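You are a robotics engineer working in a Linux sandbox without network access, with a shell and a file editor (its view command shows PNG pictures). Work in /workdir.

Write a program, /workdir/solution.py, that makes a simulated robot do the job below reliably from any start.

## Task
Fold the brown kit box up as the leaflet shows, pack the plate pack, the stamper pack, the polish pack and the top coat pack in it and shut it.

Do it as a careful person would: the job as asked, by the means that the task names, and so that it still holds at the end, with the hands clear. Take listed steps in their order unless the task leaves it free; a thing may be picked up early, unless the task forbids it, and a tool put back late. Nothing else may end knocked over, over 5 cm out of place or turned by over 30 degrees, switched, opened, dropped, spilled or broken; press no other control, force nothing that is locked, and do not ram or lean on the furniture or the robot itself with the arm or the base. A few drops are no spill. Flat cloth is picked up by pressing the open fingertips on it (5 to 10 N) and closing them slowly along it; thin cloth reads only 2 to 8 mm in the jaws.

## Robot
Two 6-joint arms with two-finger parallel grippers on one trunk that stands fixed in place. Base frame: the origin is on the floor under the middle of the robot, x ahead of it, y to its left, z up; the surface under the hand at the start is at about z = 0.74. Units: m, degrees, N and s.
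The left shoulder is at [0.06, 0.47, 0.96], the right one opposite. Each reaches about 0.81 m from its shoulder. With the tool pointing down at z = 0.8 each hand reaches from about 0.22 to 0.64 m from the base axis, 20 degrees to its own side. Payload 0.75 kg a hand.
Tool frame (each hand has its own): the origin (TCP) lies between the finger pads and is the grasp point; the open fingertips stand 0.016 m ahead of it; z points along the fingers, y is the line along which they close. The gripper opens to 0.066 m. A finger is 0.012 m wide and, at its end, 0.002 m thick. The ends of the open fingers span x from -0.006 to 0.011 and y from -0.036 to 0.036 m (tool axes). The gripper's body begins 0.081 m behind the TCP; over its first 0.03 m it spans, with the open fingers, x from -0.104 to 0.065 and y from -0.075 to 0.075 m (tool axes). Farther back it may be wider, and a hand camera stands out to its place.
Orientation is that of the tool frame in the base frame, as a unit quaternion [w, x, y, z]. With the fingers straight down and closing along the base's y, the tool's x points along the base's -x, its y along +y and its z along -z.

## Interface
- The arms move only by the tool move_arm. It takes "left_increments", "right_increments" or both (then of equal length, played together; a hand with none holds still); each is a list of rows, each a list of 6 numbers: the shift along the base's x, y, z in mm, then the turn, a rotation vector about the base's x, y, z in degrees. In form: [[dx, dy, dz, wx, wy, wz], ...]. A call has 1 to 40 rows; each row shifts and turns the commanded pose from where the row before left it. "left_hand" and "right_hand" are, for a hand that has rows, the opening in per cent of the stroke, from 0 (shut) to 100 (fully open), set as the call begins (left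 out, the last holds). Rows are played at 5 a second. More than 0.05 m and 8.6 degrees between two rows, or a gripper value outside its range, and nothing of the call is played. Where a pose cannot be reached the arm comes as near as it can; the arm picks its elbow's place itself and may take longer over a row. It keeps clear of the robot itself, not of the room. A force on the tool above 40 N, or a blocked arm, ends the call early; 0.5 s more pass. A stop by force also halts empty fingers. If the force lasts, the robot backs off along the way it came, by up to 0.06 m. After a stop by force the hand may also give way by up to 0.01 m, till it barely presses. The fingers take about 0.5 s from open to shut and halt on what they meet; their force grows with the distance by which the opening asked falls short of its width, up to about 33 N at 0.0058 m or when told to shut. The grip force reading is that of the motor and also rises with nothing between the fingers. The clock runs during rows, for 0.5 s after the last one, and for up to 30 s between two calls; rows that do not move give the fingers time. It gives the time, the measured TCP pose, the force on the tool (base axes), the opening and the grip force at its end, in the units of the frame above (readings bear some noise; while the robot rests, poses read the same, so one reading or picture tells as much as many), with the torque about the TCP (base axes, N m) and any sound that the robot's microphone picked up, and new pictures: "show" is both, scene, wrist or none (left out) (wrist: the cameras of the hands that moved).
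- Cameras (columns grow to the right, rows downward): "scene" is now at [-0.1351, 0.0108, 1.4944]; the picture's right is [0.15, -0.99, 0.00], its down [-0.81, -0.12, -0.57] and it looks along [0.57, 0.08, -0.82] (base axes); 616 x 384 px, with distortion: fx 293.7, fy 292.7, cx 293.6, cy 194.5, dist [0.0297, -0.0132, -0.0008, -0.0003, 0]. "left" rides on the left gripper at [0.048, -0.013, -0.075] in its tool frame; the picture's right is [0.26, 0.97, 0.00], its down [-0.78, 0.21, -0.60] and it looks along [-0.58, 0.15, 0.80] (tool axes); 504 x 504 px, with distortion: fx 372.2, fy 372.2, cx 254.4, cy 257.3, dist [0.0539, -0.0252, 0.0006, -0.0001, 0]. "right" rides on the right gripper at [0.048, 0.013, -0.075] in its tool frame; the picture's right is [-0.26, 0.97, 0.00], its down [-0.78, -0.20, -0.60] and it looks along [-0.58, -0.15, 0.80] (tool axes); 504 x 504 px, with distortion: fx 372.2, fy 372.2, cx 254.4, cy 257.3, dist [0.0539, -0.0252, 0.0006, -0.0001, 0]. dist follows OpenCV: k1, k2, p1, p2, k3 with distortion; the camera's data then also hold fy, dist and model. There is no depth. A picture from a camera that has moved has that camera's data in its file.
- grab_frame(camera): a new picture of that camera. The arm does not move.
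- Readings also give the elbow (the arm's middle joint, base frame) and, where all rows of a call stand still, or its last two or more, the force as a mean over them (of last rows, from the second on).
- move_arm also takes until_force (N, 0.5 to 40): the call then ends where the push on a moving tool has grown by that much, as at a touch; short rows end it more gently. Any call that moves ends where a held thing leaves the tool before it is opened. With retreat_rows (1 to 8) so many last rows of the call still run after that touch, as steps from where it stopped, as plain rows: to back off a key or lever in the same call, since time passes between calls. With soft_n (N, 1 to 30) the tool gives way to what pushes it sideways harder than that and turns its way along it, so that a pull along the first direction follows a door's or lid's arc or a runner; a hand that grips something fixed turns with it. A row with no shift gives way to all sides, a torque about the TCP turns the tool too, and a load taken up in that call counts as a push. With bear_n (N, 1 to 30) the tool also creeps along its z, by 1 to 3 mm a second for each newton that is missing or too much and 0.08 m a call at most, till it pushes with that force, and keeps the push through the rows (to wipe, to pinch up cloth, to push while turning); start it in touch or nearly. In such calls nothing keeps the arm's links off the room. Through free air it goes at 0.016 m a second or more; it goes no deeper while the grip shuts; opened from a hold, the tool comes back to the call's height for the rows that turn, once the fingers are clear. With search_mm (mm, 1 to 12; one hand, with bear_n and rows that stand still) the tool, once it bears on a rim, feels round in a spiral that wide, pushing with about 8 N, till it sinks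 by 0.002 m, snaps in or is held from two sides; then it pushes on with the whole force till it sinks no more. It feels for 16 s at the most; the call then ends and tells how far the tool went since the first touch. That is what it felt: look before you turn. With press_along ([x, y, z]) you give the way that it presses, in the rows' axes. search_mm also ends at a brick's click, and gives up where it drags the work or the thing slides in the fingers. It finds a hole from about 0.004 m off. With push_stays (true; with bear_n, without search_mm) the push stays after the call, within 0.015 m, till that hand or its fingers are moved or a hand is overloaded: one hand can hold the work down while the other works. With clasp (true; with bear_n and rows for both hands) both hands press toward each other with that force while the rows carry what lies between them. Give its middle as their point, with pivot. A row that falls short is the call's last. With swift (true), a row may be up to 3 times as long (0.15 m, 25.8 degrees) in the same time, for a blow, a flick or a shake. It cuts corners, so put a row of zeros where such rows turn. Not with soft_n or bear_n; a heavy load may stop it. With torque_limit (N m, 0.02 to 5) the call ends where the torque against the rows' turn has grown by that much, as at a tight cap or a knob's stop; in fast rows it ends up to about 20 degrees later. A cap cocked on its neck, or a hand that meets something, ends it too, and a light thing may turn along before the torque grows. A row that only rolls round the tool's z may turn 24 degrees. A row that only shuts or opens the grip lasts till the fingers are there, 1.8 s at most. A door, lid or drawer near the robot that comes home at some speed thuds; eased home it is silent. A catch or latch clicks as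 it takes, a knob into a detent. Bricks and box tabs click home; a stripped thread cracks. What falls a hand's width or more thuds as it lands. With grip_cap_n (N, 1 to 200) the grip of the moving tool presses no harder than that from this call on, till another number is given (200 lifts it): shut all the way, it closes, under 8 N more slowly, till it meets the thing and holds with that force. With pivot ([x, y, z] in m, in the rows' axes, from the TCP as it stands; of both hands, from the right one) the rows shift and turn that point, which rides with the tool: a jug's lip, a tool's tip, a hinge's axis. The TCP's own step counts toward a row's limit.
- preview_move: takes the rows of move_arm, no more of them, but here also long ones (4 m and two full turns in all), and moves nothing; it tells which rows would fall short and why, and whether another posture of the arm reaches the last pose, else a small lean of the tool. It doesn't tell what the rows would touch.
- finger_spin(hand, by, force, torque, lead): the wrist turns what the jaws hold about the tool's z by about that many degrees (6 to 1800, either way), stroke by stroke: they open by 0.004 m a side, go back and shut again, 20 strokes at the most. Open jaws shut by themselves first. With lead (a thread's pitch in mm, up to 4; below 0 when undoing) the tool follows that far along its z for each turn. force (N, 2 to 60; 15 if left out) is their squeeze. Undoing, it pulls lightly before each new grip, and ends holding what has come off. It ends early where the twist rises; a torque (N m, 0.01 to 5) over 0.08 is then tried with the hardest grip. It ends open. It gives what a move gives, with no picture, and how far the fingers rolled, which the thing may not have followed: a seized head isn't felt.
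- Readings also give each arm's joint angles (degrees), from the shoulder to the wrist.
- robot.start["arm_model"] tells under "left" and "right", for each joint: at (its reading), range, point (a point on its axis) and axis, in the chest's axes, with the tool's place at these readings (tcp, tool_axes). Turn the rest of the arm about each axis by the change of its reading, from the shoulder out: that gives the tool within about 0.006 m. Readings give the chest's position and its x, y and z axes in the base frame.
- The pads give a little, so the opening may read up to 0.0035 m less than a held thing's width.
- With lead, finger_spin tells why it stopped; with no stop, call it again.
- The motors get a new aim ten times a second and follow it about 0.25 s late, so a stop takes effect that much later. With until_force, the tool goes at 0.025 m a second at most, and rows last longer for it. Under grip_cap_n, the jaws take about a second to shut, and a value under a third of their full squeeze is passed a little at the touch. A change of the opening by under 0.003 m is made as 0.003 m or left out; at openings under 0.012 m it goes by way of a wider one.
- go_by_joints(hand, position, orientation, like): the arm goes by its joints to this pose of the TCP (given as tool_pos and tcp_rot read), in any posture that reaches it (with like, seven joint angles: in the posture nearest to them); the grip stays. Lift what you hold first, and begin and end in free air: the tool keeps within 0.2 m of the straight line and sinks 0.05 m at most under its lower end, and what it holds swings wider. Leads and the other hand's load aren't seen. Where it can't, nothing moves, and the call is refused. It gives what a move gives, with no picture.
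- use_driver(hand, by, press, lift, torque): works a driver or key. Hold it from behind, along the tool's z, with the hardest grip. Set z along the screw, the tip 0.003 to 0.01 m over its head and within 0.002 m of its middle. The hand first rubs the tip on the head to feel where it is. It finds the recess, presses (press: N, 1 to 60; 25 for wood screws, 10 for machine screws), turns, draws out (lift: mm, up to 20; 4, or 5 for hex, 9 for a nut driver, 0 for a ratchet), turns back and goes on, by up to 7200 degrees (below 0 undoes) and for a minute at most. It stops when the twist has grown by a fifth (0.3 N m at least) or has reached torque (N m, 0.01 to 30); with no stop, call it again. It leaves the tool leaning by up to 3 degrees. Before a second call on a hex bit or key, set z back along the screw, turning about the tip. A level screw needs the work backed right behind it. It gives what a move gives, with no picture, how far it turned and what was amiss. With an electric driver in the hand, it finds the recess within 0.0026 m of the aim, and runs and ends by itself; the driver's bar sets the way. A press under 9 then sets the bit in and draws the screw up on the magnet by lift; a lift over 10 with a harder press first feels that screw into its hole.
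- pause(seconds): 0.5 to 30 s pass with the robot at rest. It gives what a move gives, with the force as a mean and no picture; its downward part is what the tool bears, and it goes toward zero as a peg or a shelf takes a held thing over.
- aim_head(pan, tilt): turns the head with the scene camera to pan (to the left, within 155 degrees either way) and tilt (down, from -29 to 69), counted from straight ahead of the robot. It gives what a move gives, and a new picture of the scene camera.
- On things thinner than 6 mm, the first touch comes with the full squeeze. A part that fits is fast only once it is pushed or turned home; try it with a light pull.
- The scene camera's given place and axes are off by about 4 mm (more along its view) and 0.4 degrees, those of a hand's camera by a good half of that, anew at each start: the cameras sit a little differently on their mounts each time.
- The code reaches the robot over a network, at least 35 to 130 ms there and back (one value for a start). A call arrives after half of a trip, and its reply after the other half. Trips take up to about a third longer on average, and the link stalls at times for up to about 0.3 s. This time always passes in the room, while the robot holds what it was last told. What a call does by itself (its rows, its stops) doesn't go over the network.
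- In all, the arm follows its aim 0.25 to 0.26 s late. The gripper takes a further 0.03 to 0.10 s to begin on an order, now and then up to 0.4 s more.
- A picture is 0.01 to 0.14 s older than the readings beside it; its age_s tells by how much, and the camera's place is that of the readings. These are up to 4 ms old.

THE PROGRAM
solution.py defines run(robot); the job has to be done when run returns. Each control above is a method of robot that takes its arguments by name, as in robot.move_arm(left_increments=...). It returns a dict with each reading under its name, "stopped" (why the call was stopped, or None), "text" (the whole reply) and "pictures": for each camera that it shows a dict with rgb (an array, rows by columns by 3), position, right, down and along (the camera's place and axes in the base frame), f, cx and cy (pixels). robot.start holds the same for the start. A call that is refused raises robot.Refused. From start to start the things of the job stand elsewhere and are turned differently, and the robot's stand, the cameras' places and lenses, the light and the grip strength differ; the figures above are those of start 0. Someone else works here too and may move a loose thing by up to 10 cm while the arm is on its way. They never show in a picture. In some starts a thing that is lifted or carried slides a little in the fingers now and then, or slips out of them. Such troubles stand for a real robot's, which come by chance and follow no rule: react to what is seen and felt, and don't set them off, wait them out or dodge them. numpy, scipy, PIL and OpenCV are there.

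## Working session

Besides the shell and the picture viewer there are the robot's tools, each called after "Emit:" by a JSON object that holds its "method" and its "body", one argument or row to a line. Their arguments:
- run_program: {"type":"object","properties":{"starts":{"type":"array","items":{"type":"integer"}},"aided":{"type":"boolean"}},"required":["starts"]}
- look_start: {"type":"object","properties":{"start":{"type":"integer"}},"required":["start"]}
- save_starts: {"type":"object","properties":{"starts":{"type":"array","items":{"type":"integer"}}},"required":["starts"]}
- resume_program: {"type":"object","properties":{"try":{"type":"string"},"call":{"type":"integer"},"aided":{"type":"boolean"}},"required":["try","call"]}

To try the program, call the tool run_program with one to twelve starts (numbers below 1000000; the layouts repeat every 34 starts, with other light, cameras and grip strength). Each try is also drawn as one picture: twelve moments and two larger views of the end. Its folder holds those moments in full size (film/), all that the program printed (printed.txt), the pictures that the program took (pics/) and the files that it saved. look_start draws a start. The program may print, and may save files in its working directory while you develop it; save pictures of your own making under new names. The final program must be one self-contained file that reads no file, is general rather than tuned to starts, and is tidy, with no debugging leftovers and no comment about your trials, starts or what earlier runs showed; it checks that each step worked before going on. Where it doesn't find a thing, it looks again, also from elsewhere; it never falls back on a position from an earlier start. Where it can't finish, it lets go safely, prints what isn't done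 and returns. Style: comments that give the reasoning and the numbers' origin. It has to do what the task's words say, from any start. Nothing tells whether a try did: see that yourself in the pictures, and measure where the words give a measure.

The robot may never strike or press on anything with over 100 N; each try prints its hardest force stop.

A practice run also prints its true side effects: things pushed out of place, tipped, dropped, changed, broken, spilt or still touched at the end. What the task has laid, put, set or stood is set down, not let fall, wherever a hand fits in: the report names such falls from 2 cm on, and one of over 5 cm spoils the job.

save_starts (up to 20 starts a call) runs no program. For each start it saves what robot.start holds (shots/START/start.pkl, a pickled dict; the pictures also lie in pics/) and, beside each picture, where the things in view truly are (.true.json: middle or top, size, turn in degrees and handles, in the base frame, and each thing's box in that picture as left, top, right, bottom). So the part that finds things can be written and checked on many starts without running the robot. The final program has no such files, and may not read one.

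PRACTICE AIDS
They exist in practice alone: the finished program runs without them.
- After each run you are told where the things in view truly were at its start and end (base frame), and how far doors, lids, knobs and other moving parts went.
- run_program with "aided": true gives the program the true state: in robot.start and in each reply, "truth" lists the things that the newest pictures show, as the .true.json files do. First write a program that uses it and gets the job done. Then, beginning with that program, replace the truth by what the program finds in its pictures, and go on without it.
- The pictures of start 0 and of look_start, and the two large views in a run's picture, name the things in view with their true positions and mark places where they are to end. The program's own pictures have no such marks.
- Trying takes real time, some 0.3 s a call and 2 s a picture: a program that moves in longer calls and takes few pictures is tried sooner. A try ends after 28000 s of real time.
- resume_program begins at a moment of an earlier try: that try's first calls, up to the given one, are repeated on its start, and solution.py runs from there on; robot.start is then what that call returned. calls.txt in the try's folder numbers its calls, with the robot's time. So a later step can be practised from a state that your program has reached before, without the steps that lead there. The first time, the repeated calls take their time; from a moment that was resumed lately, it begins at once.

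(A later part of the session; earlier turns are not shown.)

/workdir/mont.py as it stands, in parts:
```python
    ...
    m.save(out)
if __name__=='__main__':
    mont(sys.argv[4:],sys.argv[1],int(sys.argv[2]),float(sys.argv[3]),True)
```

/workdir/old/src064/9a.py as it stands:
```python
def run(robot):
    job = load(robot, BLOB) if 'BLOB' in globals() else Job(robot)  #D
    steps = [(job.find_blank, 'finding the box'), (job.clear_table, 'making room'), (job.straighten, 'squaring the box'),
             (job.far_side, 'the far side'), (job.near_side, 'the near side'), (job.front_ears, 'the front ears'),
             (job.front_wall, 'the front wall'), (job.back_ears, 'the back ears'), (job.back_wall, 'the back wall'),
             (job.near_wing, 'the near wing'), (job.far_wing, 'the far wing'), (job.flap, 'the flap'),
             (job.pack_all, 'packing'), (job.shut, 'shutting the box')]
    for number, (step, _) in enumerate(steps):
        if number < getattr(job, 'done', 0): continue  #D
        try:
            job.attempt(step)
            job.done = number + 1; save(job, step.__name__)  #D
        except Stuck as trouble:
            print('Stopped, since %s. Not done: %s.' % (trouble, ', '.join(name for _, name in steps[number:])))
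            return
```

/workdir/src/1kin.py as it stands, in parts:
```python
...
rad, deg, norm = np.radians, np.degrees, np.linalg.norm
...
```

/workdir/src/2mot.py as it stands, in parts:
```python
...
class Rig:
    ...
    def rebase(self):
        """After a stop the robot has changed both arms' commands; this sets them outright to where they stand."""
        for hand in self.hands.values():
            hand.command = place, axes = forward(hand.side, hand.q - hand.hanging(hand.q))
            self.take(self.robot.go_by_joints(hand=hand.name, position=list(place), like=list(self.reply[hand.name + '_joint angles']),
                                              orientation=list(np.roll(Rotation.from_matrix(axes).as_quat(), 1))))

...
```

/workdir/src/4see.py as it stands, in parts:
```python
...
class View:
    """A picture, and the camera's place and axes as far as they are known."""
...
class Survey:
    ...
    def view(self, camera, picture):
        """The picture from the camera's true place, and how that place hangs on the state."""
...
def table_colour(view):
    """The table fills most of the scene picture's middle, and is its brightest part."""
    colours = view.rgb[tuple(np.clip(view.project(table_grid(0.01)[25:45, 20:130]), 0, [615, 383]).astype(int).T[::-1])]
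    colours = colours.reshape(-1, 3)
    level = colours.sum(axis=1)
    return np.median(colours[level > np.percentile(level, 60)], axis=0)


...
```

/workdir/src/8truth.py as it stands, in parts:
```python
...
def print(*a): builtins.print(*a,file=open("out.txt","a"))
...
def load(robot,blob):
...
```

```bash
cd /workdir; cat src/7pack.py src/8truth.py src/9a.py
```

```text
# ---------------------------------------------------------------- packing and shutting
GRIP = 9        # N on a pack, which is a light carton
ASIDE = 0.54    # m to the side, past the reach of the flat blank and of the fingers at its ends
# Each pack's place in the box: mm ahead of its middle, mm to the robot's left, and its turn.
# This leaves room for the fingers between the packs, and for wings and flap along the walls.
BERTHS = {'plate': (0, -34, 0), 'stamper': (-46, 39, 90), 'polish': (46, 43, 90), 'top coat': (0, 43, 90)}


class Job(Folding):
    def spot_pack(self, name, hand=None):
        """The pack's x, y and yaw if a camera has the whole of it in view, else None."""
        camera = hand.name if hand else 'scene'
        found = find_pack(self.survey.view(camera, self.rig.picture(camera))[0], self.white, name)
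        note_pack(self, camera, name, found)  #D
        return found[0] if found and found[1] < (2.5 if hand else 3.5) else None

    def locate(self, name):
        """Look for a pack from the head, then with each hand's camera over its half of the table."""
        where = self.spot_pack(name)
        for hand in (self.F, self.L):
            if where is None:
                for x, y in ((0.36, 0.1), (0.3, 0.28), (0.5, 0.28), (0.5, 0.5), (0.3, 0.5)):
                    self.rig.swing({hand: (np.array([x, y * hand.side, 0.96]), turn(V * rad(20)) @ DOWN)}, rest=2)
                    where = self.spot_pack(name, hand)
                    if where is not None:
                        break
                self.park(hand)
        if where is None:
            raise Stuck('the %s pack is not in sight' % name)
        return where

    def over(self, hand, where, height, back=0):
        """The fingertips so many mm over a pack's place and back toward the camera's side, closing across the pack."""
        place, lengthwise = np.r_[where[:2], TABLE + height / 1000], turn(Z * where[2]) @ U
        away = (place - shoulder(hand.side)) * [1, 1, 0]
        lengthwise *= -np.sign(lengthwise @ away)
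        place = place + lengthwise * back / 1000
        # Pointing straight down, the tool reaches 0.57 m from the shoulder; beyond that it has to lean.
        lean = np.arcsin(np.clip((norm((place - shoulder(hand.side))[:2]) - 0.565) / 0.216, 0, 0.7))
        return place, frame(leaning(unit(away), deg(lean)), lengthwise)

    def pick(self, hand, name, where):
        """Shut the fingers on a pack and give its place; None if it is no longer there."""
        rig, (_, width, height) = self.rig, PACKS[name][0]
        self.use(hand)
        for view in ((110, 70), (140, 15), (120, 120)):
            self.approach(hand, within_reach(hand, *self.over(hand, where, *view)), STROKE)
            seen = self.spot_pack(name, hand)
            if seen is not None:
                break
        else:
            return None
        # A last look from close by, in case somebody has moved it meanwhile.
        for view in ((65, 25), (75, 5), (70, 50)):
            self.approach(hand, self.over(hand, seen, *view), STROKE, height=65)
            where = self.spot_pack(name, hand)
            if where is not None:
                break
        if where is None or norm(where[:2] - seen[:2]) > 0.015:
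            return None
        where[2] = seen[2]
        # In the tray, the walls and the other packs leave the fingers less room.
        spare = 11 if self.box.angle['front'] and np.abs(self.box.local(np.r_[where[:2], TABLE])).max() < 90 else 24
        rig.settle(hand, self.over(hand, where, height + 12), opening={hand: min(STROKE, (width + spare) / 1000)})
        rig.move({hand: [self.over(hand, where, height - 14)]}, speed=0.05, free=False)
        rig.play({hand: [hand.goal]}, free=False, opening={hand: 0}, rest=7, grip_cap_n=GRIP)
        return where

    def carry(self, name, where, goal, clearance):
        """Move a pack, its underside so many mm over the table. The caller looks whether it has arrived."""
        rig, (_, width, height) = self.rig, PACKS[name][0]
        hand = rig.hands['left' if where[1] > 0 else 'right']

        def holds():
            if abs(hand.gap * 1000 - width) > 4: print('    gap', name, round(hand.gap * 1000, 1))  #D
            return abs(hand.gap * 1000 - width) < 7

        def bring(place):
            rig.settle(hand, self.over(hand, place, height - 14 + clearance), speed=0.12, spin=50)
            if place is goal:
                self.expect_box()
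            if holds():
                # It may have slid down in the fingers, so the last 9 mm are felt for.
                rig.move({hand: [self.over(hand, place, height)]}, speed=0.08)
                self.feel_down(hand, self.over(hand, place, height - 14), np.arange(-9, 7, 3))

        where = self.pick(hand, name, where)
        if where is not None:
            try:
                if holds():
                    self.lift(hand, height=height - 14 + clearance)
                    bring(goal)
            except Stuck:
                bring(where)
                raise
            finally:
                rig.play({hand: [hand.goal]}, free=False, opening={hand: min(STROKE, max(hand.gap, width / 1000) + 0.008)},
                         rest=2, grip_cap_n=200)
        self.park(hand)

    def clear_table(self):
        """Set the packs aside by the table's ends, since the box needs the room, and some lie on it."""
        for _ in range(12):
            places = {name: self.locate(name) for name in PACKS}
            inmost = {name: np.abs(pack_corners(name, *where)[:, 1]).min() for name, where in places.items()}
            name = min(inmost, key=inmost.get)
            if inmost[name] > ASIDE - 0.06:
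                self.find_box()
                return
            where = places.pop(name)
            spots = [np.array([x, np.sign(where[1]) * ASIDE, 0]) for x in np.arange(max(0.33, self.edge + 0.09), 0.6, 0.02)]
            self.carry(name, where, max(spots, key=lambda spot: min(
                0.14, *(norm((spot - other)[:2]) for other in places.values()))), 38)
        raise Stuck('the %s pack could not be set aside' % name)

    def lies_well(self, name, where):
        """Whether a pack is clear of the plate pack, of the wings at 87 mm and of the flap, whose edge swings in to about 80."""
        u, v, _ = self.box.local(pack_corners(name, *where)).T
        if np.abs(u).max() > 85 or not -80 < v.min() < v.max() < 94:
            return False
        plate = self.box.local(pack_corners('plate', *self.locate('plate')))[:, 1]
        return name == 'plate' or v.min() > plate.max() or v.max() < plate.min()

    def pack(self, name):
        box, (u, y, yaw) = self.box, BERTHS[name]
        for _ in range(6):
            self.find_box()
            where = self.locate(name)
            if _: peek(self, 'packed %s %s %s' % (name, true_pack(self, name), box.local(np.r_[where[:2], 0])[:2]))  #D
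            if self.lies_well(name, where):
                return
            # All lie 4 mm toward the back wall, since the front wall is the thicker and takes the flap.
            self.carry(name, where, np.r_[box.world((u, y * box.mirror + 4, 0))[:2], box.yaw + rad(yaw)], 72)
        raise Stuck('the %s pack would not go in' % name)

    def pack_all(self):
        """The tray goes to the middle, where both hands reach into it pointing down."""
        if norm([self.box.x - max(0.36, self.edge + 0.085), self.box.y, 0.1 * self.box.yaw]) > 0.02:
            self.hold_floor((max(0.36, self.edge + 0.085), 0.0))
            self.park(self.F, self.L)
        # The second round only looks whether each still lies there.
        for name in 2 * list(PACKS):
            self.pack(name)

    def crease_lid(self):
        """Bent by its flap, the lid stays up far enough for the fingers to get under it."""
        L, box, rig = self.L, self.box, self.rig
        place, axes = self.on_flap(0, box.angle['lid'], 70)
        self.approach(L, (place - 0.04 * axes[:, 2], axes), 0.04)
        rig.move({L: [(place, axes)]}, speed=0.05, free=False)
        if not self.pinch(L):
            raise Stuck('the flap is not between the fingers')
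        # A push toward the crease keeps the back wall on the table.
        for lids in ((10, 20), (30, 40, 48)):
            rig.move({L: [self.on_flap(0, lid, 70 - 0.15 * lid) for lid in lids]}, speed=0.1, free=False,
                     push={L: box.axes @ fold(V, lids[1]) @ -V})
        peek(self, 'creased')  #D
        rig.wait(CREEP_TIME)
        rig.move({L: [self.on_flap(0, lid, 68) for lid in (38, 28, 17)]}, speed=0.1, free=False)
        self.release(L, 0.04)
        rig.move({L: [(L.pose(L.goal)[0] + 0.05 * Z, L.pose(L.goal)[1])]}, speed=0.1, free=False)

    def raise_lid(self):
        """Shut fingers get under the lid's end, and push the back wall upright."""
        L, box, rig = self.L, self.box, self.rig
        behind = self.edge_poses((0, 96), -V, U, 0, -U)
        self.hold_wall()
        self.moving = carried_by('back')  #D
        self.look_from_end(L)
        for tries_left in (2, 1, 0):
            self.approach(L, behind(-280, 150, 20), 0, height=150)
            if self.measure('lid', np.arange(0, 50, 4)) > 9:
                break
            if not tries_left:
                raise Stuck('the lid does not stay up')
            self.crease_lid()
        rig.move({L: [behind(-262, 20, 48)]}, speed=0.1)
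        # Until the back wall stands, a lid bent by over 45 degrees would run its wings into the ears.
        # So the fingers slide down it as they push, which leaves its crease the shorter lever.
        rig.move({L: [self.on_lid(*step) for step in ((0, 6, 168, 50), (0, 18, 168, 60), (8, 24, 166, 68), (20, 28, 160, 68),
                                                      (32, 32, 145, 68), (45, 32, 105, 68), (58, 32, 60, 68), (72, 32, 30, 68))]},
                 speed=0.06, free=False)
        box.angle['lid'] = 38.0
        if self.measure('back', np.arange(0, 95, 5)) < 45:
            raise Stuck('the lid did not come up')
        rig.move({L: [self.on_lid(86, 32, 24, 68)]}, speed=0.04, free=False)

    def take_corner(self):
        """One finger goes behind the back wall and the other holds the lid about two thirds down."""
        L, rig = self.L, self.rig
        behind = self.edge_poses((0, 96), -V, U, 0, -U)
        self.use(L, STROKE, V, behind(0, 0, 66)[1])
        if not self.pins:
            self.approach(L, behind(-40, 70, 66), STROKE)
        # The finger goes down well clear of the wall, on which it would stick.
        rig.move({L: [behind(-11, 46, 67), behind(-11, 36, 64), behind(-10, 29, 54), behind(-9, 25, 45)]},
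                 speed=0.04, free=False, opening={L: STROKE})
        rig.move({L: [behind(-2, 25, 45)]}, speed=0.02, free=False, push={L: -Z})
        peek(self, 'corner %s' % self.tip(L))  #D

    def tuck_flap(self):
        """One finger takes the lid down by its end, the other bends the flap in past the front wall."""
        F, L, box, rig = self.F, self.L, self.box, self.rig
        at = self.edge_poses((0, 0), V, U, 0, -U)

        def go(v, z, lean, gap, force=0.0, down=0.0):
            """By the upper fingertip's place; gives how far that stays above it. The pushes make up for the arms' give."""
            middle = np.array([v, z]) - gap / 2 * np.array([np.cos(rad(lean)), np.sin(rad(lean))])
            rig.move({F: [at(*middle, lean)], L: [L.pose(L.goal)]}, speed=0.04, free=False, opening={F: (gap - 2) / 1000},
                     push={F: box.axes @ V * force - down * Z, L: box.axes @ V * -0.7 * force - Z})
            if z in (113, 100, 79, 66, 53): peek(self, 'at %d %d %s' % (v, z, self.tip(F)[1:] - middle))  #D
            return self.tip(F)[2] - middle[1]

        if self.pins.pop(F.name, None):
            rig.move({F: [(box.world(point), F.pose(F.goal)[1]) for point in ((0, -100, 66), (0, -150, 80))]}, speed=0.06, free=False)
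        self.use(F)
        self.approach(F, at(-56, 178, 12), STROKE, height=178)
        go(-22, 152, 12, 66)
        go(-34, 133, 12, 66)
        go(-46, 113, 12, 66)
        go(-52, 112, 19, 42, 0.3)
        go(-42, 100, 28, 40, 1.5)
        go(-45, 79, 30, 40, 1.5, 1)
        # The lower finger stays on the flap till its edge is deep inside. On the wall top, it would stop the lid 22 mm higher.
        if go(-48, 66, 12, 39, 1.0, 2.5) > 12:
            raise Stuck('the flap does not go in')
        go(-47, 62, 5, 66, down=2.5)
        go(-45, 53, 5, 66, down=2.5)
        rig.wait(CREEP_TIME)
        rig.move({F: [at(-78, 70, 5)], L: [(L.pose(L.goal)[0] + box.axes @ V * 0.015 + 0.01 * Z, L.pose(L.goal)[1])]},
                 speed=0.04, free=False)
        self.park(F, L)

    def shut(self):
        box = self.box
        # Left alone, the lid lies open, has fallen forward against its crease's spring, or is shut.
        self.shapes = [{'back': back, 'lid': lid} for back, lid in ((0, 2), (0, 18), (14, 25), (86, 50), (86, 65), (89, 90))]
        self.find_box()
        if box.angle['lid'] < 75:
            if box.angle['back'] < 60:
                self.raise_lid()
            self.take_corner()
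            self.tuck_flap()
            self.rig.wait(10)
            self.find_box()
        if box.angle['lid'] < 75:
            raise Stuck('the lid sprang open again')

    def attempt(self, step):
        """After a mishap the hands go clear, the box is looked for anew and the step begins again."""
        for tries_left in (3, 2, 1, 0):
            try:
                if tries_left < 3 and self.box:
                    self.find_box(turns=39)
                return step()
            except Stuck as trouble:
                print('STUCK', trouble); peek(self, 'stuck'); self.rig.picture('left'); self.rig.picture('right')  #D
                self.let_go()
                if not tries_left:
                    raise



import pickle, builtins, time
np.set_printoptions(precision=1,suppress=True,linewidth=200)
def print(*a): builtins.print(*a,file=open("out.txt","a"))
TRUE={}
def log_reply(rig,r):
    pickle.dump([(n,h.q,h.order,h.goal,h.heading,h.push,r[n+'_contact_force'],r[n+'_wrist_torque'],h.hanging(h.q)-h.sag) for n,h in rig.hands.items()],open('joints.pkl','ab'))
    builtins.print(rig.calls,round(r['clock'],1),*[f"{n[0]} {(h.pose()[0]*1000).round(1)} g{((h.pose(h.goal)[0]-h.pose()[0])*1000).round(1)} p{h.push.round(1)} f{felt(h).round(1)} F{r[n+'_contact_force']} gap{h.gap*1000:.1f} {r[n+'_finger_force']}" for n,h in rig.hands.items()],file=open('trace.txt','a'))
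    for l in r['text'].split('\n'):
        if l and not l.startswith(('clock','left_','right_','chest','head pan','stops so far','left joints allow','right joints allow')): print('   ',rig.calls,l[:160])
    log_truth(r)
def log_truth(r):
    if r.get('truth'): TRUE.update({t['name'].replace('brown kit box ',''):t for t in r['truth']}); TRUE['seen']={t['name'].replace('brown kit box ','') for t in r['truth']}
def tname(box,n):
    a,b=('right','left') if box.mirror>0 else ('left','right')
    return {'front':'front wall','top':'wall top','inner':'inner wall','back':'back wall','flap':'lid flap'}.get(n,n.replace('far',a).replace('near',b).replace('wing','lid wing'))
def true_angle(box,n): return TRUE.get(tname(box,n),{}).get('now',0)
def short(n): return ''.join(w[0] for w in n.split()) if ' ' in n else n
def log_fit(s,camera,fit):
    if fit.count<30 or fit.strain>4.5: print('   ',s.rig.calls,'fit',camera,fit.count,round(fit.share,2),'strain',round(fit.strain,1))
LAST={}
def note(job,tag):
    box=job.box; b=TRUE.get('brown kit box'); o=''
    if b: o=f"{b['centre'][0]*1000:.0f} {b['centre'][1]*1000:.0f} {(b['yaw']+90)%180-90:.0f}"+(f" t{b['tilt']}" if b['tilt'] else '')
    print(job.rig.calls,*([f"{job.rig.reply['clock']:.0f}s"] if 'SAVE' in tag else []),tag,' '.join(f"{short(n)}={a:.0f}"+(f"/{true_angle(box,n):.0f}" if b and abs(a-true_angle(box,n))>.5 else '')+('' if tname(box,n) in TRUE.get('seen',()) or not b else '?') for n,a in box.angle.items() if max(abs(a-LAST.get(n,(0,0))[0]),abs(true_angle(box,n)-LAST.get(n,(0,0))[1]))>(.7 if n=='front' else 1.5) and not LAST.update({n:(a,true_angle(box,n))})),*([] if LAST.get('o')==(o:=f'| {box.x*1000:.0f} {box.y*1000:.0f} {deg(box.yaw):.0f} / '+o) else [o])); LAST['o']=o
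def save(job,tag):
    job.rig.picture('scene'); job.rig.wait(.5); note(job,'SAVE '+tag); r=job.rig.robot; rep=job.rig.reply; job.rig.robot=job.rig.reply=None
    def plain(o):
        if isinstance(o,Hand): return ('H',o.name)
        return o
    d=dict(job={k:v for k,v in job.__dict__.items() if k not in('rig','box','survey','F','L')},box=job.box.__dict__,calls=job.rig.calls,hands={n:h.__dict__ for n,h in job.rig.hands.items()},survey={k:v for k,v in job.survey.__dict__.items() if k not in('rig','box')},true=TRUE)
    pickle.dump(d,open(tag+'.pkl','wb')); job.rig.robot,job.rig.reply=r,rep
def load(robot,blob):
    import base64,zlib
    d=pickle.loads(zlib.decompress(base64.b64decode(blob))); job=Job.__new__(Job); job.shapes=[{}]; job.__dict__.update(d['job']); TRUE.update(d['true'])
    job.rig=Rig(robot); job.rig.reply=robot.start; job.rig.calls=d['calls']; job.box=Box(0,0,0,1); job.box.__dict__.update(d['box'])
    for n,h in d['hands'].items(): job.rig.hands[n].__dict__.update(h)
    job.survey=Survey(job.rig,job.box); job.survey.__dict__.update(d['survey'])
    job.F,job.L=(job.rig.hands[n] for n in (('left','right') if job.box.mirror<0 else ('right','left')))
    return job

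PRY=[]
def note_pry(job,hand,at,inward,end=False):
    t=(hand.pose()[0]-at(0,0,8)[0])*1000@job.box.axes
    PRY.append(f'{t@inward:.1f},{t[2]:.1f}')
    if end: builtins.print(job.rig.calls,'pry',' '.join(PRY[:-1] or PRY),file=open('pry.txt','a')); PRY.clear()
def tag(t): pass

def felt(h):
    J=jacobian(h.side,h.q+h.offset,h.spot)[3:,3:5].T
    return np.linalg.lstsq(J,(STIFFNESS*(h.order+h.hanging(h.q)-h.q))[3:5],rcond=None)[0]
def peek(job,t):
    if job.box: job.rig.picture('scene'); note(job,t)
def true_pack(job,name):
    t=TRUE.get(name+' pack'); b=TRUE.get('brown kit box')
    if not t: return ''
    return f"{(np.array(t['centre'])-b['centre'])*1000} yaw {t['yaw']:.0f} t{t['tilt']}"
def note_pack(job,camera,name,found):
    t=TRUE.get(name+' pack')
    if found is None: print('   ',job.rig.calls,camera,name,'none')
    elif found[1]>(2.8 if camera=='scene' else 1): print('   ',job.rig.calls,camera,name,found[0][:2]*1000,round(deg(found[0][2])),'mis %.1f'%found[1],*([np.r_[(found[0][:2]-t['centre'][:2])*1000,(deg(found[0][2])-t['yaw']+90)%180-90]] if t else []))
def dump(job,name,view):
    v=copy.copy(view); v.rgb=v.rgb.astype(np.uint8); v.level=v.warmth=None
    pickle.dump((name,v.__dict__,job.box.__dict__,{n:true_angle(job.box,n) for n in job.box.angle},job.white),open('dump.pkl','ab'))
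def run(robot):
    job = load(robot, BLOB) if robot.start['clock'] > 1 else Job(robot)  #D
    steps = [(job.find_blank, 'finding the box'), (job.clear_table, 'making room'), (job.straighten, 'squaring the box'),
             (job.far_side, 'the far side'), (job.near_side, 'the near side'), (job.front_ears, 'the front ears'),
             (job.front_wall, 'the front wall'), (job.back_ears, 'the back ears'), (job.back_wall, 'the back wall'),
             (job.near_wing, 'the near wing'), (job.far_wing, 'the far wing'), (job.flap, 'the flap'),
             (job.pack_all, 'packing'), (job.shut, 'shutting the box')]
    for number, (step, _) in enumerate(steps):
        if number < getattr(job, 'done', 0): continue  #D
        try:
            job.attempt(step)
            job.done = number + 1; save(job, step.__name__)  #D
        except Stuck as trouble:
            print('Stopped, since %s. Not done: %s.' % (trouble, ', '.join(name for _, name in steps[number:])))
            return
```

```bash
cd /workdir; cat lib.py; cat t10.py; ls runs/076_start78 runs/076_start78/pics | head -60; cat runs/076_start78/out.txt | head -30
```

```text
import pickle,json,glob,time,sys,os
exec(''.join(open('/workdir/src/'+f).read() for f in ('1kin.py','2mot.py','3box.py','4see.py')))
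np.set_printoptions(precision=1,suppress=True,linewidth=200)
def draw(view,box,scale=1):
    im=cv2.resize(np.clip(view.rgb[...,::-1],0,255).astype(np.uint8),None,fx=scale,fy=scale); pts,n=silhouette(box,view)
    px=view.project(box.world(np.vstack([box.on(k,f) for k,f in pts.items()]))); d,ok=card_edges(view,px,n,3)
    for p,o in zip(px,ok): cv2.circle(im,tuple(((p+.5)*scale).astype(int)),1,(0,255,0) if o else (0,0,255),-1)
    return im
def sheet(ims,cols,f='v/a.png',size=None):
    if size: ims=[cv2.resize(i,size,interpolation=cv2.INTER_AREA) for i in ims]
    ims=ims+[ims[0]*0]*(-len(ims)%cols); cv2.imwrite('/workdir/'+f,np.vstack([np.hstack(ims[i:i+cols]) for i in range(0,len(ims),cols)]))
def rd(f):
    o=[]; f=open(f,'rb')
    while True:
        try: o.append(pickle.load(f))
        except EOFError: return o
from lib import *
import lib
old=pack_pixels
def new(view, white, name):
    red, green, blue = np.moveaxis(np.log(view.rgb / white), -1, 0)
    colour = (red - green + 1.155j * ((red + green) / 2 - blue)) * np.exp(-1j * rad(PACKS[name][1]))
    strength = (np.abs(colour) * (np.abs(np.angle(colour)) < rad(24)) * (view.level > 0.16 * white.mean())).astype(np.float32)
    mask = strength > np.clip(0.5 * cv2.dilate(strength, np.ones((7, 7))), LOW, 0.3)
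    mask = cv2.morphologyEx(mask.astype(np.uint8), cv2.MORPH_OPEN, np.ones((2, 2)))
    count, labels = cv2.connectedComponents(cv2.dilate(mask, np.ones((7, 7))))
    best = np.zeros((0, 2))
    for label in np.unique(labels[(strength > 0.3) & (mask > 0)]):
        patch = (labels == label) & (mask > 0)
        pixels = np.argwhere(patch)[:, ::-1] - 0.5
        ray = view.rays(pixels.mean(axis=0))[0]
        x, y, _ = view.place + ray * (TABLE + 0.012 - view.place[2]) / ray[2]
        if ray[2] < 0 and 0.15 < x < 0.85 and abs(y) < 0.75 and len(pixels) > len(best) and np.sum(strength[patch] > 0.3) > 12:
            best = pixels
    return best
name,v,b,ta,white=rd('runs/074_start39/dump.pkl')[0]
view=View.__new__(View); view.__dict__.update(v); view.rgb=view.rgb.astype(np.float32)+.5; view.level=view.rgb.mean(2)
for LOW in (.3,.15,.12,.1,.08):
    lib.pack_pixels=new; f=find_pack(view,white,name); print(LOW,f[0][:2]*1000,deg(f[0][2]).round(),round(f[1],2))
res={}
for s in range(36):
    st=pickle.load(open(f'shots/{s}/start.pkl','rb')); white=table_colour(View(st['pictures']['scene']))
    for cam in ('scene','left','right'):
        view=View(st['pictures'][cam]); tr=json.load(open(f'shots/{s}/pics/000_{cam}.true.json')); tr={t['name']:t for t in (tr if isinstance(tr,list) else tr['things'])}
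        for n in PACKS:
            t=tr.get(n+' pack')
            for LOW in (.3,.15,.1):
                f=find_pack(view,white,n)
                if f is None or f[1]>(3.5 if cam=='scene' else 2.5): res.setdefault((cam=='scene',LOW),[]).append((s,n,None if not t else -1)); continue
                res.setdefault((cam=='scene',LOW),[]).append((s,n,(norm(f[0][:2]-t['centre'][:2])*1000,abs((deg(f[0][2])-t['yaw']+90)%180-90),f[1]) if t else 'false'))
for k,r in res.items():
    ok=np.array([x[2] for x in r if isinstance(x[2],tuple)])
    print(k,len(ok),'miss',sum(x[2]==-1 for x in r),'false',[x[:2] for x in r if x[2]=='false'],np.median(ok,0),np.percentile(ok,95,0),ok.max(0))
runs/076_start78:
calls.txt
film
film.png
find_blank.pkl
joints.pkl
out.txt
pics
printed.txt
solution.py
trace.txt

runs/076_start78/pics:
000_left.json
000_left.png
000_right.json
000_right.png
000_scene.json
000_scene.png
002_scene.json
002_scene.png
004_scene.json
004_scene.png
005_left.json
005_left.png
007_scene.json
007_scene.png
008_left.json
008_left.png
010_scene.json
010_scene.png
011_left.json
011_left.png
015_scene.json
015_scene.png
016_right.json
016_right.png
018_scene.json
018_scene.png
019_right.json
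019_right.png
021_scene.json
021_scene.png
022_right.json
022_right.png
025_scene.json
025_scene.png
026_scene.json
026_scene.png
028_scene.json
028_scene.png
029_scene.json
029_scene.png
030_scene.json
030_scene.png
031_scene.json
031_scene.png
036_left.json
036_left.png
042_left.json
25 36s SAVE find_blank  | 436 -81 -5 / 431 -82 -5
    98 right plate [ 473.2 -414. ] 33 mis 1.9 [11.2  1.  -0.9]
    125 right stamper [ 609.7 -445.6] 48 mis 31.8 [ 17.7 -27.6  80.5]
    129 right stamper [ 655.2 -494.7] 42 mis 35.5 [ 63.2 -76.7  74.5]
    132 right stamper [ 578.3 -419.7] 51 mis 36.9 [-13.7  -1.7  83.9]
    142 right stamper [ 608.1 -445.3] 48 mis 32.3 [ 16.1 -27.3  80.8]
    148 right stamper [ 654.8 -495.1] 42 mis 35.7 [ 62.8 -77.1  75.1]
    151 right stamper [ 574.2 -422.2] 54 mis 37.2 [-17.8  -4.2  86.9]
    162 right stamper [ 611.6 -448. ] 47 mis 32.7 [ 19.6 -30.   79.9]
    166 right stamper [ 654.5 -497.2] 41 mis 36.0 [ 62.5 -79.2  73.8]
    169 right stamper [ 581.9 -420.5] 51 mis 37.3 [-10.1  -2.5  84.3]
    179 right stamper [ 608.6 -439.5] 48 mis 31.2 [ 16.6 -21.5  81.5]
    183 right stamper [ 656.2 -494.2] 42 mis 35.6 [ 64.2 -76.2  74.6]
    186 right stamper [ 579.3 -423.3] 51 mis 38.1 [-12.7  -5.3  84.2]
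    197 right stamper [ 611.1 -448.4] 47 mis 32.7 [ 19.1 -30.4  79.8]
    201 right stamper [ 654.8 -497.8] 41 mis 35.8 [ 62.8 -79.8  74.1]
    204 right stamper [ 579.7 -424.2] 50 mis 38.2 [-12.3  -6.2  83.3]
    214 right stamper [ 611.  -449.6] 47 mis 33.8 [ 19.  -31.6  80. ]
    220 right stamper [ 654.5 -467.4] -26 mis 36.8 [ 62.5 -49.4   6.8]
    223 right stamper [ 582. -419.] 52 mis 37.2 [-10.   -1.   84.7]
    235 right stamper [ 610.6 -445.1] 48 mis 32.6 [ 18.6 -27.1  81.3]
    241 right stamper [ 655.2 -496.9] 42 mis 35.5 [ 63.2 -78.9  74.9]
    244 right stamper [ 581.1 -419.6] 52 mis 37.0 [-10.9  -1.6  84.7]
    254 right stamper [ 608.4 -440.3] 48 mis 31.1 [ 16.4 -22.3  81.4]
    260 right stamper [ 654.3 -495.5] 42 mis 35.6 [ 62.3 -77.5  74.9]
    264 right stamper [ 574.9 -421.4] 54 mis 37.5 [-17.1  -3.4  87.3]
    274 right stamper [ 609.  -447.3] 48 mis 32.9 [ 17.  -29.3  81. ]
    280 right stamper [ 655.1 -494.9] 42 mis 35.5 [ 63.1 -76.9  74.7]
    283 right stamper [ 574.1 -417.9] 54 mis 36.0 [-17.9   0.1  87.5]
STUCK the stamper pack could not be set aside
```

```bash
cd /workdir; grep -h packed runs/076*/out.txt | cut -c1-150; cat sh.py tr.py
```

```text
1334 packed plate [ -1. -38.  10.] yaw 0 t0 [ 4.1 42.8] lid=0/-2 | 389 3 1 / 386 -1 0
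1367 packed stamper [-47.  38.  14.] yaw 91 t0 [-44.3 -35.6]  | 390 3 1 / 385 -1 1
1398 packed polish [43. 38. 14.] yaw 91 t0 [ 48.1 -33.7] 
1430 packed top coat [-3. 38. 14.] yaw 91 t0 [  0.8 -34.9] 
952 packed plate [ -2. -36.  10.] yaw 179 t0 [-0.3 41.5] back=0/2? lid=0/-2 | 358 5 -1 / 347 1 -1
982 packed stamper [-46.  37.  14.] yaw 89 t0 [-46.9 -33.6] 
1015 packed polish [47. 39. 14.] yaw 89 t0 [ 49.6 -38.1] 
1046 packed top coat [ 1. 41. 14.] yaw -91 t0 [  1.  -38.4]  | 359 4 -1 / 347 1 -1
943 packed plate [  2. -34.  10.] yaw -179 t0 [ 2.2 38.4]  | 362 2 1 / 353 0 1
975 packed stamper [-47.  36.  14.] yaw -89 t0 [-47.  -33.9]  | 363 2 1 / 353 0 1
1012 packed polish [41. 38. 14.] yaw 90 t0 [ 44.5 -32.9]  | 364 2 1 / 353 0 1
1045 packed top coat [-4. 35. 14.] yaw 90 t0 [ -3.9 -28.9] 
1135 packed plate [  1. -35.  10.] yaw -178 t0 [ 1.3 39.6] back=0/2? lid=0/-2 | 360 3 1 / 350 1 1
1167 packed stamper [-49.  40.  14.] yaw 92 t0 [-46.7 -38.8]  | 361 3 1 / 350 1 1
1202 packed polish [47. 40. 14.] yaw 92 t0 [ 50.  -36.2] 
1237 packed top coat [ 1. 43. 14.] yaw 92 t0 [  2.4 -39.6] 
904 packed plate [  1. -36.  10.] yaw 0 t0 [ 2.8 40.3]  | 361 2 -0 / 354 0 0
938 packed stamper [-44.  39.  14.] yaw -91 t0 [-44.6 -35.2]  | 362 3 -0 / 354 0 0
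959 packed polish [-34. 605.  12.] yaw 174 t0 [ -42.2 -602.1] 
988 packed polish [45. 40. 14.] yaw 90 t0 [ 47.  -36.7] 
1020 packed top coat [ 0. 38. 14.] yaw 89 t0 [  1.5 -30.3]  | 363 3 -0 / 354 0 0
991 packed plate [  3. -35.  10.] yaw 179 t0 [ 3.1 38.7] back=0/2? lid=0/-2 | 361 5 -0 / 358 -2 0
1023 packed stamper [-46.  41.  14.] yaw -90 t0 [-45.1 -39.5]  | 361 5 -0 / 358 -1 0
1056 packed polish [45. 38. 14.] yaw 89 t0 [ 48.4 -36.2]  | 362 5 0 / 358 -1 0
1090 packed top coat [-1. 39. 14.] yaw -90 t0 [ -0.8 -35.3] 
940 packed plate [ -4. -35.  10.] yaw -180 t0 [-1.1 39.2] lid=0/-2 | 360 12 -0 / 352 6 0
973 packed stamper [-48.  40.  14.] yaw -90 t0 [-46.  -37.7]  | 359 13 0 / 351 7 1
1006 packed polish [43. 39. 14.] yaw -89 t0 [ 46.  -34.1]  | 360 13 0 / 351 7 1
1038 packed top coat [-2. 41. 14.] yaw 91 t0 [ -1.  -38.4] 
952 packed plate [  0. -35.  10.] yaw 180 t0 [  2.1 -35.9] back=0/2? lid=0/-2 | 357 -6 -0 / 349 -2 0
985 packed stamper [-45.  40.  14.] yaw -91 t0 [-45.3  41.5]  | 358 -5 -0 / 349 -2 0
1020 packed polish [43. 42. 14.] yaw -91 t0 [44.6 43.2] 
1055 packed top coat [-1. 42. 14.] yaw -90 t0 [ 0.4 41.9]  | 358 -5 -0 / 348 -2 0
855 packed plate [ -1. -32.  10.] yaw -180 t0 [ 1.4 36.9]  | 360 2 0 / 352 0 1
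888 packed stamper [-46.  42.  14.] yaw -89 t0 [-44.2 -38.9]  | 361 2 0 / 352 0 1
923 packed polish [45. 40. 14.] yaw 90 t0 [ 48.3 -33.9] 
958 packed top coat [ 0. 39. 14.] yaw -90 t0 [  0.5 -32. ]  | 362 2 0 / 352 0 1
# python3 sh.py run cam calls [x0 y0 x1 y1] : sheet of pictures; calls = a:b (call numbers) or a,b,c
import sys,glob,cv2,numpy as np,os
d=glob.glob('runs/'+sys.argv[1]+'*')[0]; num=lambda f:int(os.path.basename(f).split('_')[0])
fs=sorted(glob.glob(d+'/pics/*_'+sys.argv[2]+'.png'),key=num); a=sys.argv[3]
sel=[f for f in fs if (num(f) in map(int,a.split(',')) if ':' not in a else int(a.split(':')[0])<=num(f)<=int(a.split(':')[1]))]
c=list(map(int,sys.argv[4:8])) or ([130,40,490,280] if sys.argv[2]=='scene' else [0,0,504,504]); ims=[]
for f in sel:
    im=cv2.imread(f)[c[1]:c[3],c[0]:c[2]]; im=cv2.resize(im,(400,int(400*im.shape[0]/im.shape[1])),interpolation=cv2.INTER_CUBIC); cv2.putText(im,str(num(f)),(3,14),0,.5,(0,255,255)); ims.append(im)
if len(ims)>9: ims=[cv2.resize(i,None,fx=.6,fy=.6,interpolation=cv2.INTER_AREA) for i in ims]
cols=min(5 if len(ims)>9 else 3,len(ims)); ims+=[ims[0]*0]*(-len(ims)%cols); cv2.imwrite('v/a.png',np.vstack([np.hstack(ims[i:i+cols]) for i in range(0,len(ims),cols)]))
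# python3 tr.py run a b [l|r] : compact trace
import sys,glob,re
d=glob.glob('runs/'+sys.argv[1]+'*')[0]; a,b=int(sys.argv[2]),int(sys.argv[3]); w=sys.argv[4] if len(sys.argv)>4 else 'lr'
for l in open(d+'/trace.txt'):
    n=int(l.split()[0])
    if a<=n<=b:
        o=[str(n)]
        for h,p,g,u,F,gap in re.findall(r'([lr]) \[(.*?)\] g\[(.*?)\] p\[(.*?)\] f\[.*?\] F\[(.*?)\] gap(\S+)',l):
            f=lambda s:','.join('%.0f'%float(x) for x in s.replace(',',' ').split())
            if h in w: o.append(f'{h} {f(p)} g{f(g)} p{f(u)} F{f(F)} o{float(gap):.0f}')
        print(' '.join(o).replace('-0,','0,').replace('-0 ','0 ').replace(' p0,0,0',''))
```

```bash
cd /workdir; cat > t20.py <<'E'
from lib import *
def pic(f):
    j=json.load(open(f[:-4]+'.json')); j=j.get('camera',j) if 'position' not in j else j; j['rgb']=cv2.imread(f)[...,::-1]; return j
def wrist_white(view):
    colours=view.rgb[::4,::4].reshape(-1,3); level=colours.sum(axis=1)
    return np.median(colours[level>np.percentile(level,75)],axis=0)
if __name__=='__main__':
  seen=set()
  for d in sorted(glob.glob('runs/07[0-6]*')+glob.glob('runs/069*'))[::-1]:
    s=d.split('start')[1]
    if s in seen or not os.path.exists(d+'/pics/011_left.png') and not os.path.exists(d+'/pics/011_right.png'): continue
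    seen.add(s)
    w=table_colour(View(pic(d+'/pics/002_scene.png'))); o=f'{s:3} {w.round()}'
    for cam in('left','right'):
        fs=[f for f in sorted(glob.glob(d+'/pics/0[012]?_'+cam+'.png'))][1:4]
        ws=np.array([wrist_white(View(pic(f))) for f in fs]); t=np.log(ws/w)
        o+=f' | {cam[0]} lev {(100*t.mean(1)).round()} warm {(100*(t[:,0]-t[:,2])).round()} gr {(100*(t[:,1]-(t[:,0]+t[:,2])/2)).round()}'
    print(o.replace('.',''))
E
python3 t20.py
```

```text
96  [231 221 213] | l lev [-11 -10 -47] warm [ 9  9 47] gr [2 1 6] | r lev [-2 -1  0] warm [-6 -5 -5] gr [0 1 1]
93  [205 201 192] | l lev [  2   6 -41] warm [ 5  5 44] gr [-2 -2  3] | r lev [ -0   4 -24] warm [-7 -7 21] gr [-0 -0  2]
80  [177 176 170] | l lev [ 0 11 -2] warm [1 1 1] gr [ 0 -0 -0] | r lev [-7 -3 -8] warm [1 2 4] gr [-1 -1 -1]
78  [197 186 171] | l lev [-15 -13   1] warm [-0 -0 -0] gr [0 0 0] | r lev [ -4  -4 -19] warm [-13 -13  14] gr [1 1 5]
77  [195 187 172] | l lev [ -4 -11 -12] warm [-1 -1 -0] gr [0 1 1] | r lev [ -6  -1 -15] warm [ 3  4 32] gr [-1 -1  3]
74  [207 201 184] | l lev [ -2  -7 -37] warm [-10  -9  29] gr [0 1 5] | r lev [  1 -12 -25] warm [-6 -6 23] gr [0 0 3]
73  [212 218 219] | l lev [ 16  12 -34] warm [ 4  4 42] gr [-0  0  5] | r lev [-22 -20 -13] warm [3 3 3] gr [-1 -1 -1]
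72  [199 185 162] | l lev [-0 -3 -6] warm [-11 -11 -11] gr [-1 -1 -1] | r lev [-2  7 -8] warm [-7 -7  1] gr [-1 -1 -3]
71  [187 189 183] | l lev [ -3 -10 -45] warm [ 6  6 46] gr [-1 -0  4] | r lev [ 2  0 -7] warm [5 6 7] gr [1 1 0]
69  [196 181 165] | l lev [  8  -4 -43] warm [-11 -10  30] gr [1 1 5] | r lev [ -5 -14 -37] warm [-5 -5 29] gr [-0 -0  4]
63  [211 203 189] | l lev [ -6  -2 -51] warm [-2 -3 38] gr [1 1 6] | r lev [ -6 -14 -13] warm [1 2 3] gr [ 0  0 -0]
39  [162 160 160] | l lev [ 21  25 -18] warm [ 1  1 40] gr [ 0 -0  4] | r lev [-4  2 -3] warm [3 3 3] gr [0 0 0]
36  [201 194 181] | l lev [ -8 -16 -52] warm [-3 -3 37] gr [-0 -0  5] | r lev [-13 -14 -43] warm [ 2  8 40] gr [-1 -2  3]
```

```bash
cd /workdir; cat > t21.py <<'E'
import re,glob,sys,numpy as np
for d in sys.argv[1:]:
    print(d); last={}
    segs={'l':[], 'r':[]}
    for l in open(d+'/trace.txt'):
        n=int(l.split()[0])
        for h,p,g,u,F,gap in re.findall(r'([lr]) \[(.*?)\] g\[(.*?)\] p\[(.*?)\] f\[.*?\] F\[(.*?)\] gap(\S+)',l):
            f=lambda s:np.array([float(x) for x in s.replace(',',' ').split()])
            u=f(u); F=np.linalg.norm(f(F))
            if u[2]<-7: segs[h].append((n,round(-u[2]),F))
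            elif segs[h]:
                s=segs[h]; segs[h]=[]
                if len(s)>8 and max(x[1] for x in s)>13:
                    o=[];prev=None
                    for x in s:
                        if prev is None or x[1]!=prev[1] or abs(x[2]-prev[2])>2.5: o.append((f' p{x[1]}:' if prev is None or x[1]!=prev[1] else ',')+f'{x[2]:.0f}'); prev=x
                    print(' ',h,s[0][0],s[-1][0],''.join(o)[:170])
E
python3 t21.py runs/076_start69 runs/076_start71 runs/076_start96
```

```text
runs/076_start69
  r 210 246  p12:11 p23:22
  l 261 340  p12:14,27,22,18 p21:28,21,29,23,19,23,34,23,33
  r 356 389  p12:17,20,17,12,18,12 p23:22,30,6
  r 412 574  p12:14 p23:27,30,27,7,3,29,7,28 p12:23 p17:25,20,15
  l 586 608  p12:19,23,10,21,12,19,9,19,14,10 p23:14,27,19,28,19,29,18
  l 672 699  p12:18,14,19,14,21,12,25,11,24,13,22,12,9 p23:19,33,19,34,22,35,21
  l 711 754  p12:12 p23:20,24,27
  l 765 792  p12:20 p20:26,17,27,16,29,18 p8:7,19,16
  r 789 991  p8:18,23,20 p12:24 p16:26,18,24,18,15,13,16,13
  r 1065 1104  p12:17 p23:28
  l 1122 1195  p12:13,7,10,19,9,18,13,10 p23:19,31,27,31,35,31,29 p12:23,12,8,14,11,8,18,12
  l 1242 1263  p12:13 p23:24,26
  l 1281 1299  p12:17,22,11,19,10,20,16,10 p23:24
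runs/076_start71
  r 226 259  p12:15 p23:21,24
  l 274 324  p12:17,24,21,28,20 p21:28
  r 343 496  p12:17,19,16,11,15,11 p23:22,34,30 p12:25 p14:23,18,14
  l 511 533  p12:20,12,17,13,9,24,17 p23:26,19,31,20,30,20
  l 598 615  p12:17,13,10,14,8 p23:19,34,20,34,19,35,21
  l 628 710  p12:13 p23:22,25,28,26,29
  l 725 767  p12:23 p18:25,16,28,16,29,15,29,26 p8:21,10,19,10,14,11,21,9,17,23,11,21,13
  r 752 811  p8:17,20,14,19,15 p12:17 p23:26,23,19
  l 827 889  p12:15,19,14,10 p23:20,32,35,32,29 p12:18 p22:25,29,20,16,19
  l 903 916  p12:20,16,20,14 p23:23,20
runs/076_start96
  r 189 222  p12:13 p23:21,24
  l 236 281  p12:16,13,26,21,26,18 p21:28,25,28
  r 299 447  p12:14,17 p23:21,33,31 p12:22 p18:28,18,16,19,16,19
  l 461 479  p12:19,22,11,17,20,16,9 p23:19,31,19,31,19,31,18
  l 542 558  p12:17,13,6,11 p23:19,33,19,32,20,31,19
  l 570 609  p12:12 p23:32,26,29
  l 622 654  p12:18 p22:25,28,18,29,26 p8:16,10,13,10,7,16
  r 646 696  p8:14,17,12,16,12,24,20 p12:22 p18:24,21
  l 710 790  p12:13,10,17,12 p23:17,29,34 p12:21,14,20,15,9,22,14 p23:22
  l 807 822  p12:21,15,24,10,21,14,20,15 p23:22
```

```bash
cd /workdir; grep -n -B3 -A3 "robot's body" runs/076_start71/out.txt | cut -c1-220; python3 tr.py 076_start71 186 206; cat t5.py; cat dry.py | head -80
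```

```text
3-    level right 0.04 [-0.  -0.  -8.4]
4-    level left -0.12 [-0.  -0.  -8.4]
5-197 241s SAVE straighten  | 380 101 -2 / 372 102 -2
6:    206 right hand out of reach, approached as far as the arm can: row 2 (row 2: the arm would meet the robot's body; short by 0.005 m and 1.0 degrees)
7-STUCK the arm fell short (out of reach)
8-209 stuck  | 380 101 -2 / 369 100 -2
9-261 measured far side fs=81/88 ffe=0/-12 fbe=0/-12 | 381 96 -2 / 369 100 -2
187 l 328,214,741 g0,1,-2 p0,0,-8 F3,-6,4 o66 r 364,-123,742 g2,1,-2 p0,0,-8 F1,2,1 o66
188 l 328,214,741 g0,1,-1 p0,0,-8 F-7,8,9 o66 r 364,-123,742 g2,1,-2 p0,0,-8 F2,2,4 o66
189 l 328,214,741 g0,2,-1 p0,0,-8 F-7,7,9 o66 r 364,-123,742 g2,1,-2 p0,0,-8 F1,1,2 o66
190 l 312,211,741 g-1,2,-1 p-2,0,-8 F8,-4,1 o66 r 369,-120,742 g0,-1,-2 p2,0,-8 F-10,-6,15 o66
191 l 312,212,741 g-1,2,-1 p0,0,-8 F3,-5,5 o66 r 370,-120,742 g0,-1,-2 p0,0,-8 F-6,-5,12 o66
193 l 312,214,750 g0,-1,2 F0,1,-7 o66 r 372,-118,755 g-2,-3,-3 F1,2,-6 o66
194 l 315,209,872 g-3,4,-2 F-1,-1,-6 o66 r 370,-122,871 g0,0,-1 F-2,-1,-6 o66
195 l 270,520,989 g0,0,1 F8,0,2 o66 r 271,-519,992 g-1,-1,-2 F6,-1,3 o66
197 l 269,519,989 g1,1,1 F7,0,1 o66 r 270,-519,992 g0,-1,-2 F6,0,2 o66
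198 l 268,519,989 g2,1,1 F4,0,1 o66 r 304,87,867 g0,2,3 F-5,-13,1 o66
199 l 268,520,989 g2,0,1 F5,0,0 o66 r 304,88,814 g0,1,1 F2,2,4 o66
201 l 268,520,989 g2,0,1 F4,0,1 o66 r 304,88,754 g0,1,1 F1,1,5 o66
203 l 268,519,989 g2,1,1 F4,0,0 o66 r 305,92,746 g-1,-3,-6 F-5,-14,7 o66
204 l 268,520,989 g2,1,1 F4,-1,0 o66 r 305,90,745 g-1,-2,-2 p0,0,-12 F0,-1,13 o66
205 l 268,520,989 g2,0,1 F4,0,0 o66 r 305,90,745 g-1,-2,-2 p0,0,-12 F0,4,14 o66
206 l 268,520,989 g2,0,1 F5,-1,0 o66 r 300,84,745 g-6,0,-2 p-3,-1,-12 F7,12,5 o66
from dry import *
for edge in (.19,.32):
  for mirror in (-1,):
    job=make(edge,mirror,.42,.05)
    try:
        for n in 'straighten far_side near_side front_ears front_wall back_ears back_wall near_wing far_wing flap'.split():
            tag(n); getattr(job,n)()
        tag('mid'); job.hold_floor((max(0.36, job.edge + 0.085), 0.0)); job.park(job.F,job.L)
        tag('sweep')
        job.spot_pack=lambda *a:None
        try: job.locate('plate')
        except Stuck as e: print(e) if 'sight' not in str(e) else 0
        tag('shut'); job.shut()
    except Stuck as e: print(TAG,e)
    report()
"""Kinematic dry run: reach and clearances.  from dry import *; job=make(edge,mirror); ...; report()"""
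import pickle,sys
from scipy.spatial import cKDTree
exec(''.join(open('/workdir/src/'+f).read() for f in ('1kin.py','2mot.py','3box.py','4see.py','5hand.py','6fold.py','7pack.py')))
np.set_printoptions(precision=3,suppress=True,linewidth=200)
def note(*a): pass
def save(*a): pass
TRUE={}
def peek(*a): pass
def note_pry(*a): pass
def note_pack(*a): pass
def dump(*a): pass
def log_reply(*a): pass
def true_angle(*a): return 0
def blk(x,y,z,s=12):
    g=np.stack(np.meshgrid(*[np.linspace(a,b,max(2,int((b-a)/s)+1)) for a,b in (x,y,z)]),-1).reshape(-1,3); return g
BODY=np.vstack([blk((-45,25),(-78,78),(-108,-75)),blk((-104,-45),(-40,40),(-140,-80)),blk((40,65),(-28,28),(-95,-60)),blk((-30,30),(-30,30),(-210,-108),20)])
def fingers(g):
    o=[]
    for d in np.arange(0,92,5.):
        k=min(d,66)/66
        for s in(1,-1):
            for x in np.linspace(-2.5-32*k,7.5+17*k,4):
                for y in (g/2+.07*d,g/2+2+.42*min(d,70)): o.append((x,s*y,16-d))
    return np.array(o)
def cloud(h,q,g):
    p,R,pts,_=chain(h.side,q); f=fingers(g*1000)
    arm=np.vstack([np.linspace(pts[0],pts[2],12),np.linspace(pts[2],pts[3],12)])
    return p+f/1000@R.T, p+BODY/1000@R.T, arm
LOG={}; WH={}; TAG=['']
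def low(k,v):
    d=LOG.setdefault(TAG[0],{})
    if v<d.get(k,1e9):
        f=sys._getframe(); w=[]
        while f:
            if f.f_code.co_filename=='<string>' and f.f_code.co_name not in('play','move','swing','settle','<listcomp>'): w.append(f.f_code.co_name)
            f=f.f_back
        WH[TAG[0],k]='/'.join(w[:2])
    d[k]=min(d.get(k,1e9),v)
def tag(t): TAG[0]=t
def check(job):
    c={h:cloud(h,h.q,h.gap) for h in job.rig.hands.values()}; a,b=c.values()
    A,B=np.vstack(a[:2]),np.vstack(b[:2]); tA,tB=cKDTree(A),cKDTree(B)
    low('hands',1000*min(tA.query(B)[0].min(),tA.query(b[2])[0].min()-.033,tB.query(a[2])[0].min()-.033,cKDTree(a[2]).query(b[2])[0].min()-.066))
    for h,(f,body,arm) in c.items():
        n='F' if h is job.F else 'L'; P=np.vstack([f,body])
        low('table',1000*(min(body[:,2].min(),arm[:,2].min()-.033)-TABLE))
        d=np.maximum(P[:,0]-.15,P[:,2]-.89); low('deck',1000*d.min())
        s=(np.abs(P[:,1]-.1)<.35)&(P[:,2]<TABLE+.22)
        if s.any(): low('leaflet',1000*(job.edge+.42+.25*(P[s,2]-TABLE)-P[s,0]).min())
        low('J'+n,deg(min((h.q-LOWEST).min(),(HIGHEST-h.q).min())))
        Q=job.box.local(P)
        for name,ang in job.box.angle.items():
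            m,sh=job.box.placing(name)
            if abs(m[2,2])>.99 and sh[2]<5 or name in job.moving: continue
            q=(Q-sh)@m; e=np.maximum((q[:,:2]@HULLS[name][:,:2].T+HULLS[name][:,2]).max(1),0); dd=np.hypot(e,q[:,2]).min()
            if dd<12: low(n+':'+name,dd)
class Dry(Job):
    moving=()
    def look(s,*a,**k): return True
    def find_box(s,*a,**k):
        if s.box.angle['back']>50: s.box.angle['lid']=90
    def slide(s,*a):
        m=s.moving; s.moving=list(PANELS); r=Job.slide(s,*a); s.moving=m; return r
    def pinch(s,h): h.gap=0; return True
    def feel_down(s,hand,pose,d): s.rig.move({hand:[pose]}); return True
    def expect_box(s): pass
    def level(s,h): pass
    def lid_angle(s): return 90
    def pry(s,hand,at,inward,force,width,top): s.rig.move({hand:[at(-5,0,6),at(0,0,11),at(width-np.sqrt(width**2-top**2),top,20)]})
    def land(s,hand,pose,height,*a,**k): s.rig.move({hand:[(np.r_[pose[0][:2],TABLE+height/1000],pose[1])]}); return height
    def measure(s,name,angles,*a,**k): s.box.angle[name]=s.box.angle[name] if 'ear' in name.split() else {"top":52,"back":80,"lid":20}.get(name,85); return s.box.angle[name]
class DryRig(Rig):
    def play(s,tracks,push=None,opening=None,**k):
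        for h,g in (opening or {}).items(): h.gap=g if k.get("grip_cap_n")!=18 else .0055
        for i in range(len(next(iter(tracks.values())))):
            for h,t in tracks.items():
                if np.abs(t[i]-h.q).max()>rad(25): print('JUMP',TAG[0],h.name,deg(t[i]-h.q))
                h.q=h.goal=h.order=t[i]; h.push=np.array((push or {}).get(h,np.zeros(3)),float)
            check(s.job)
```

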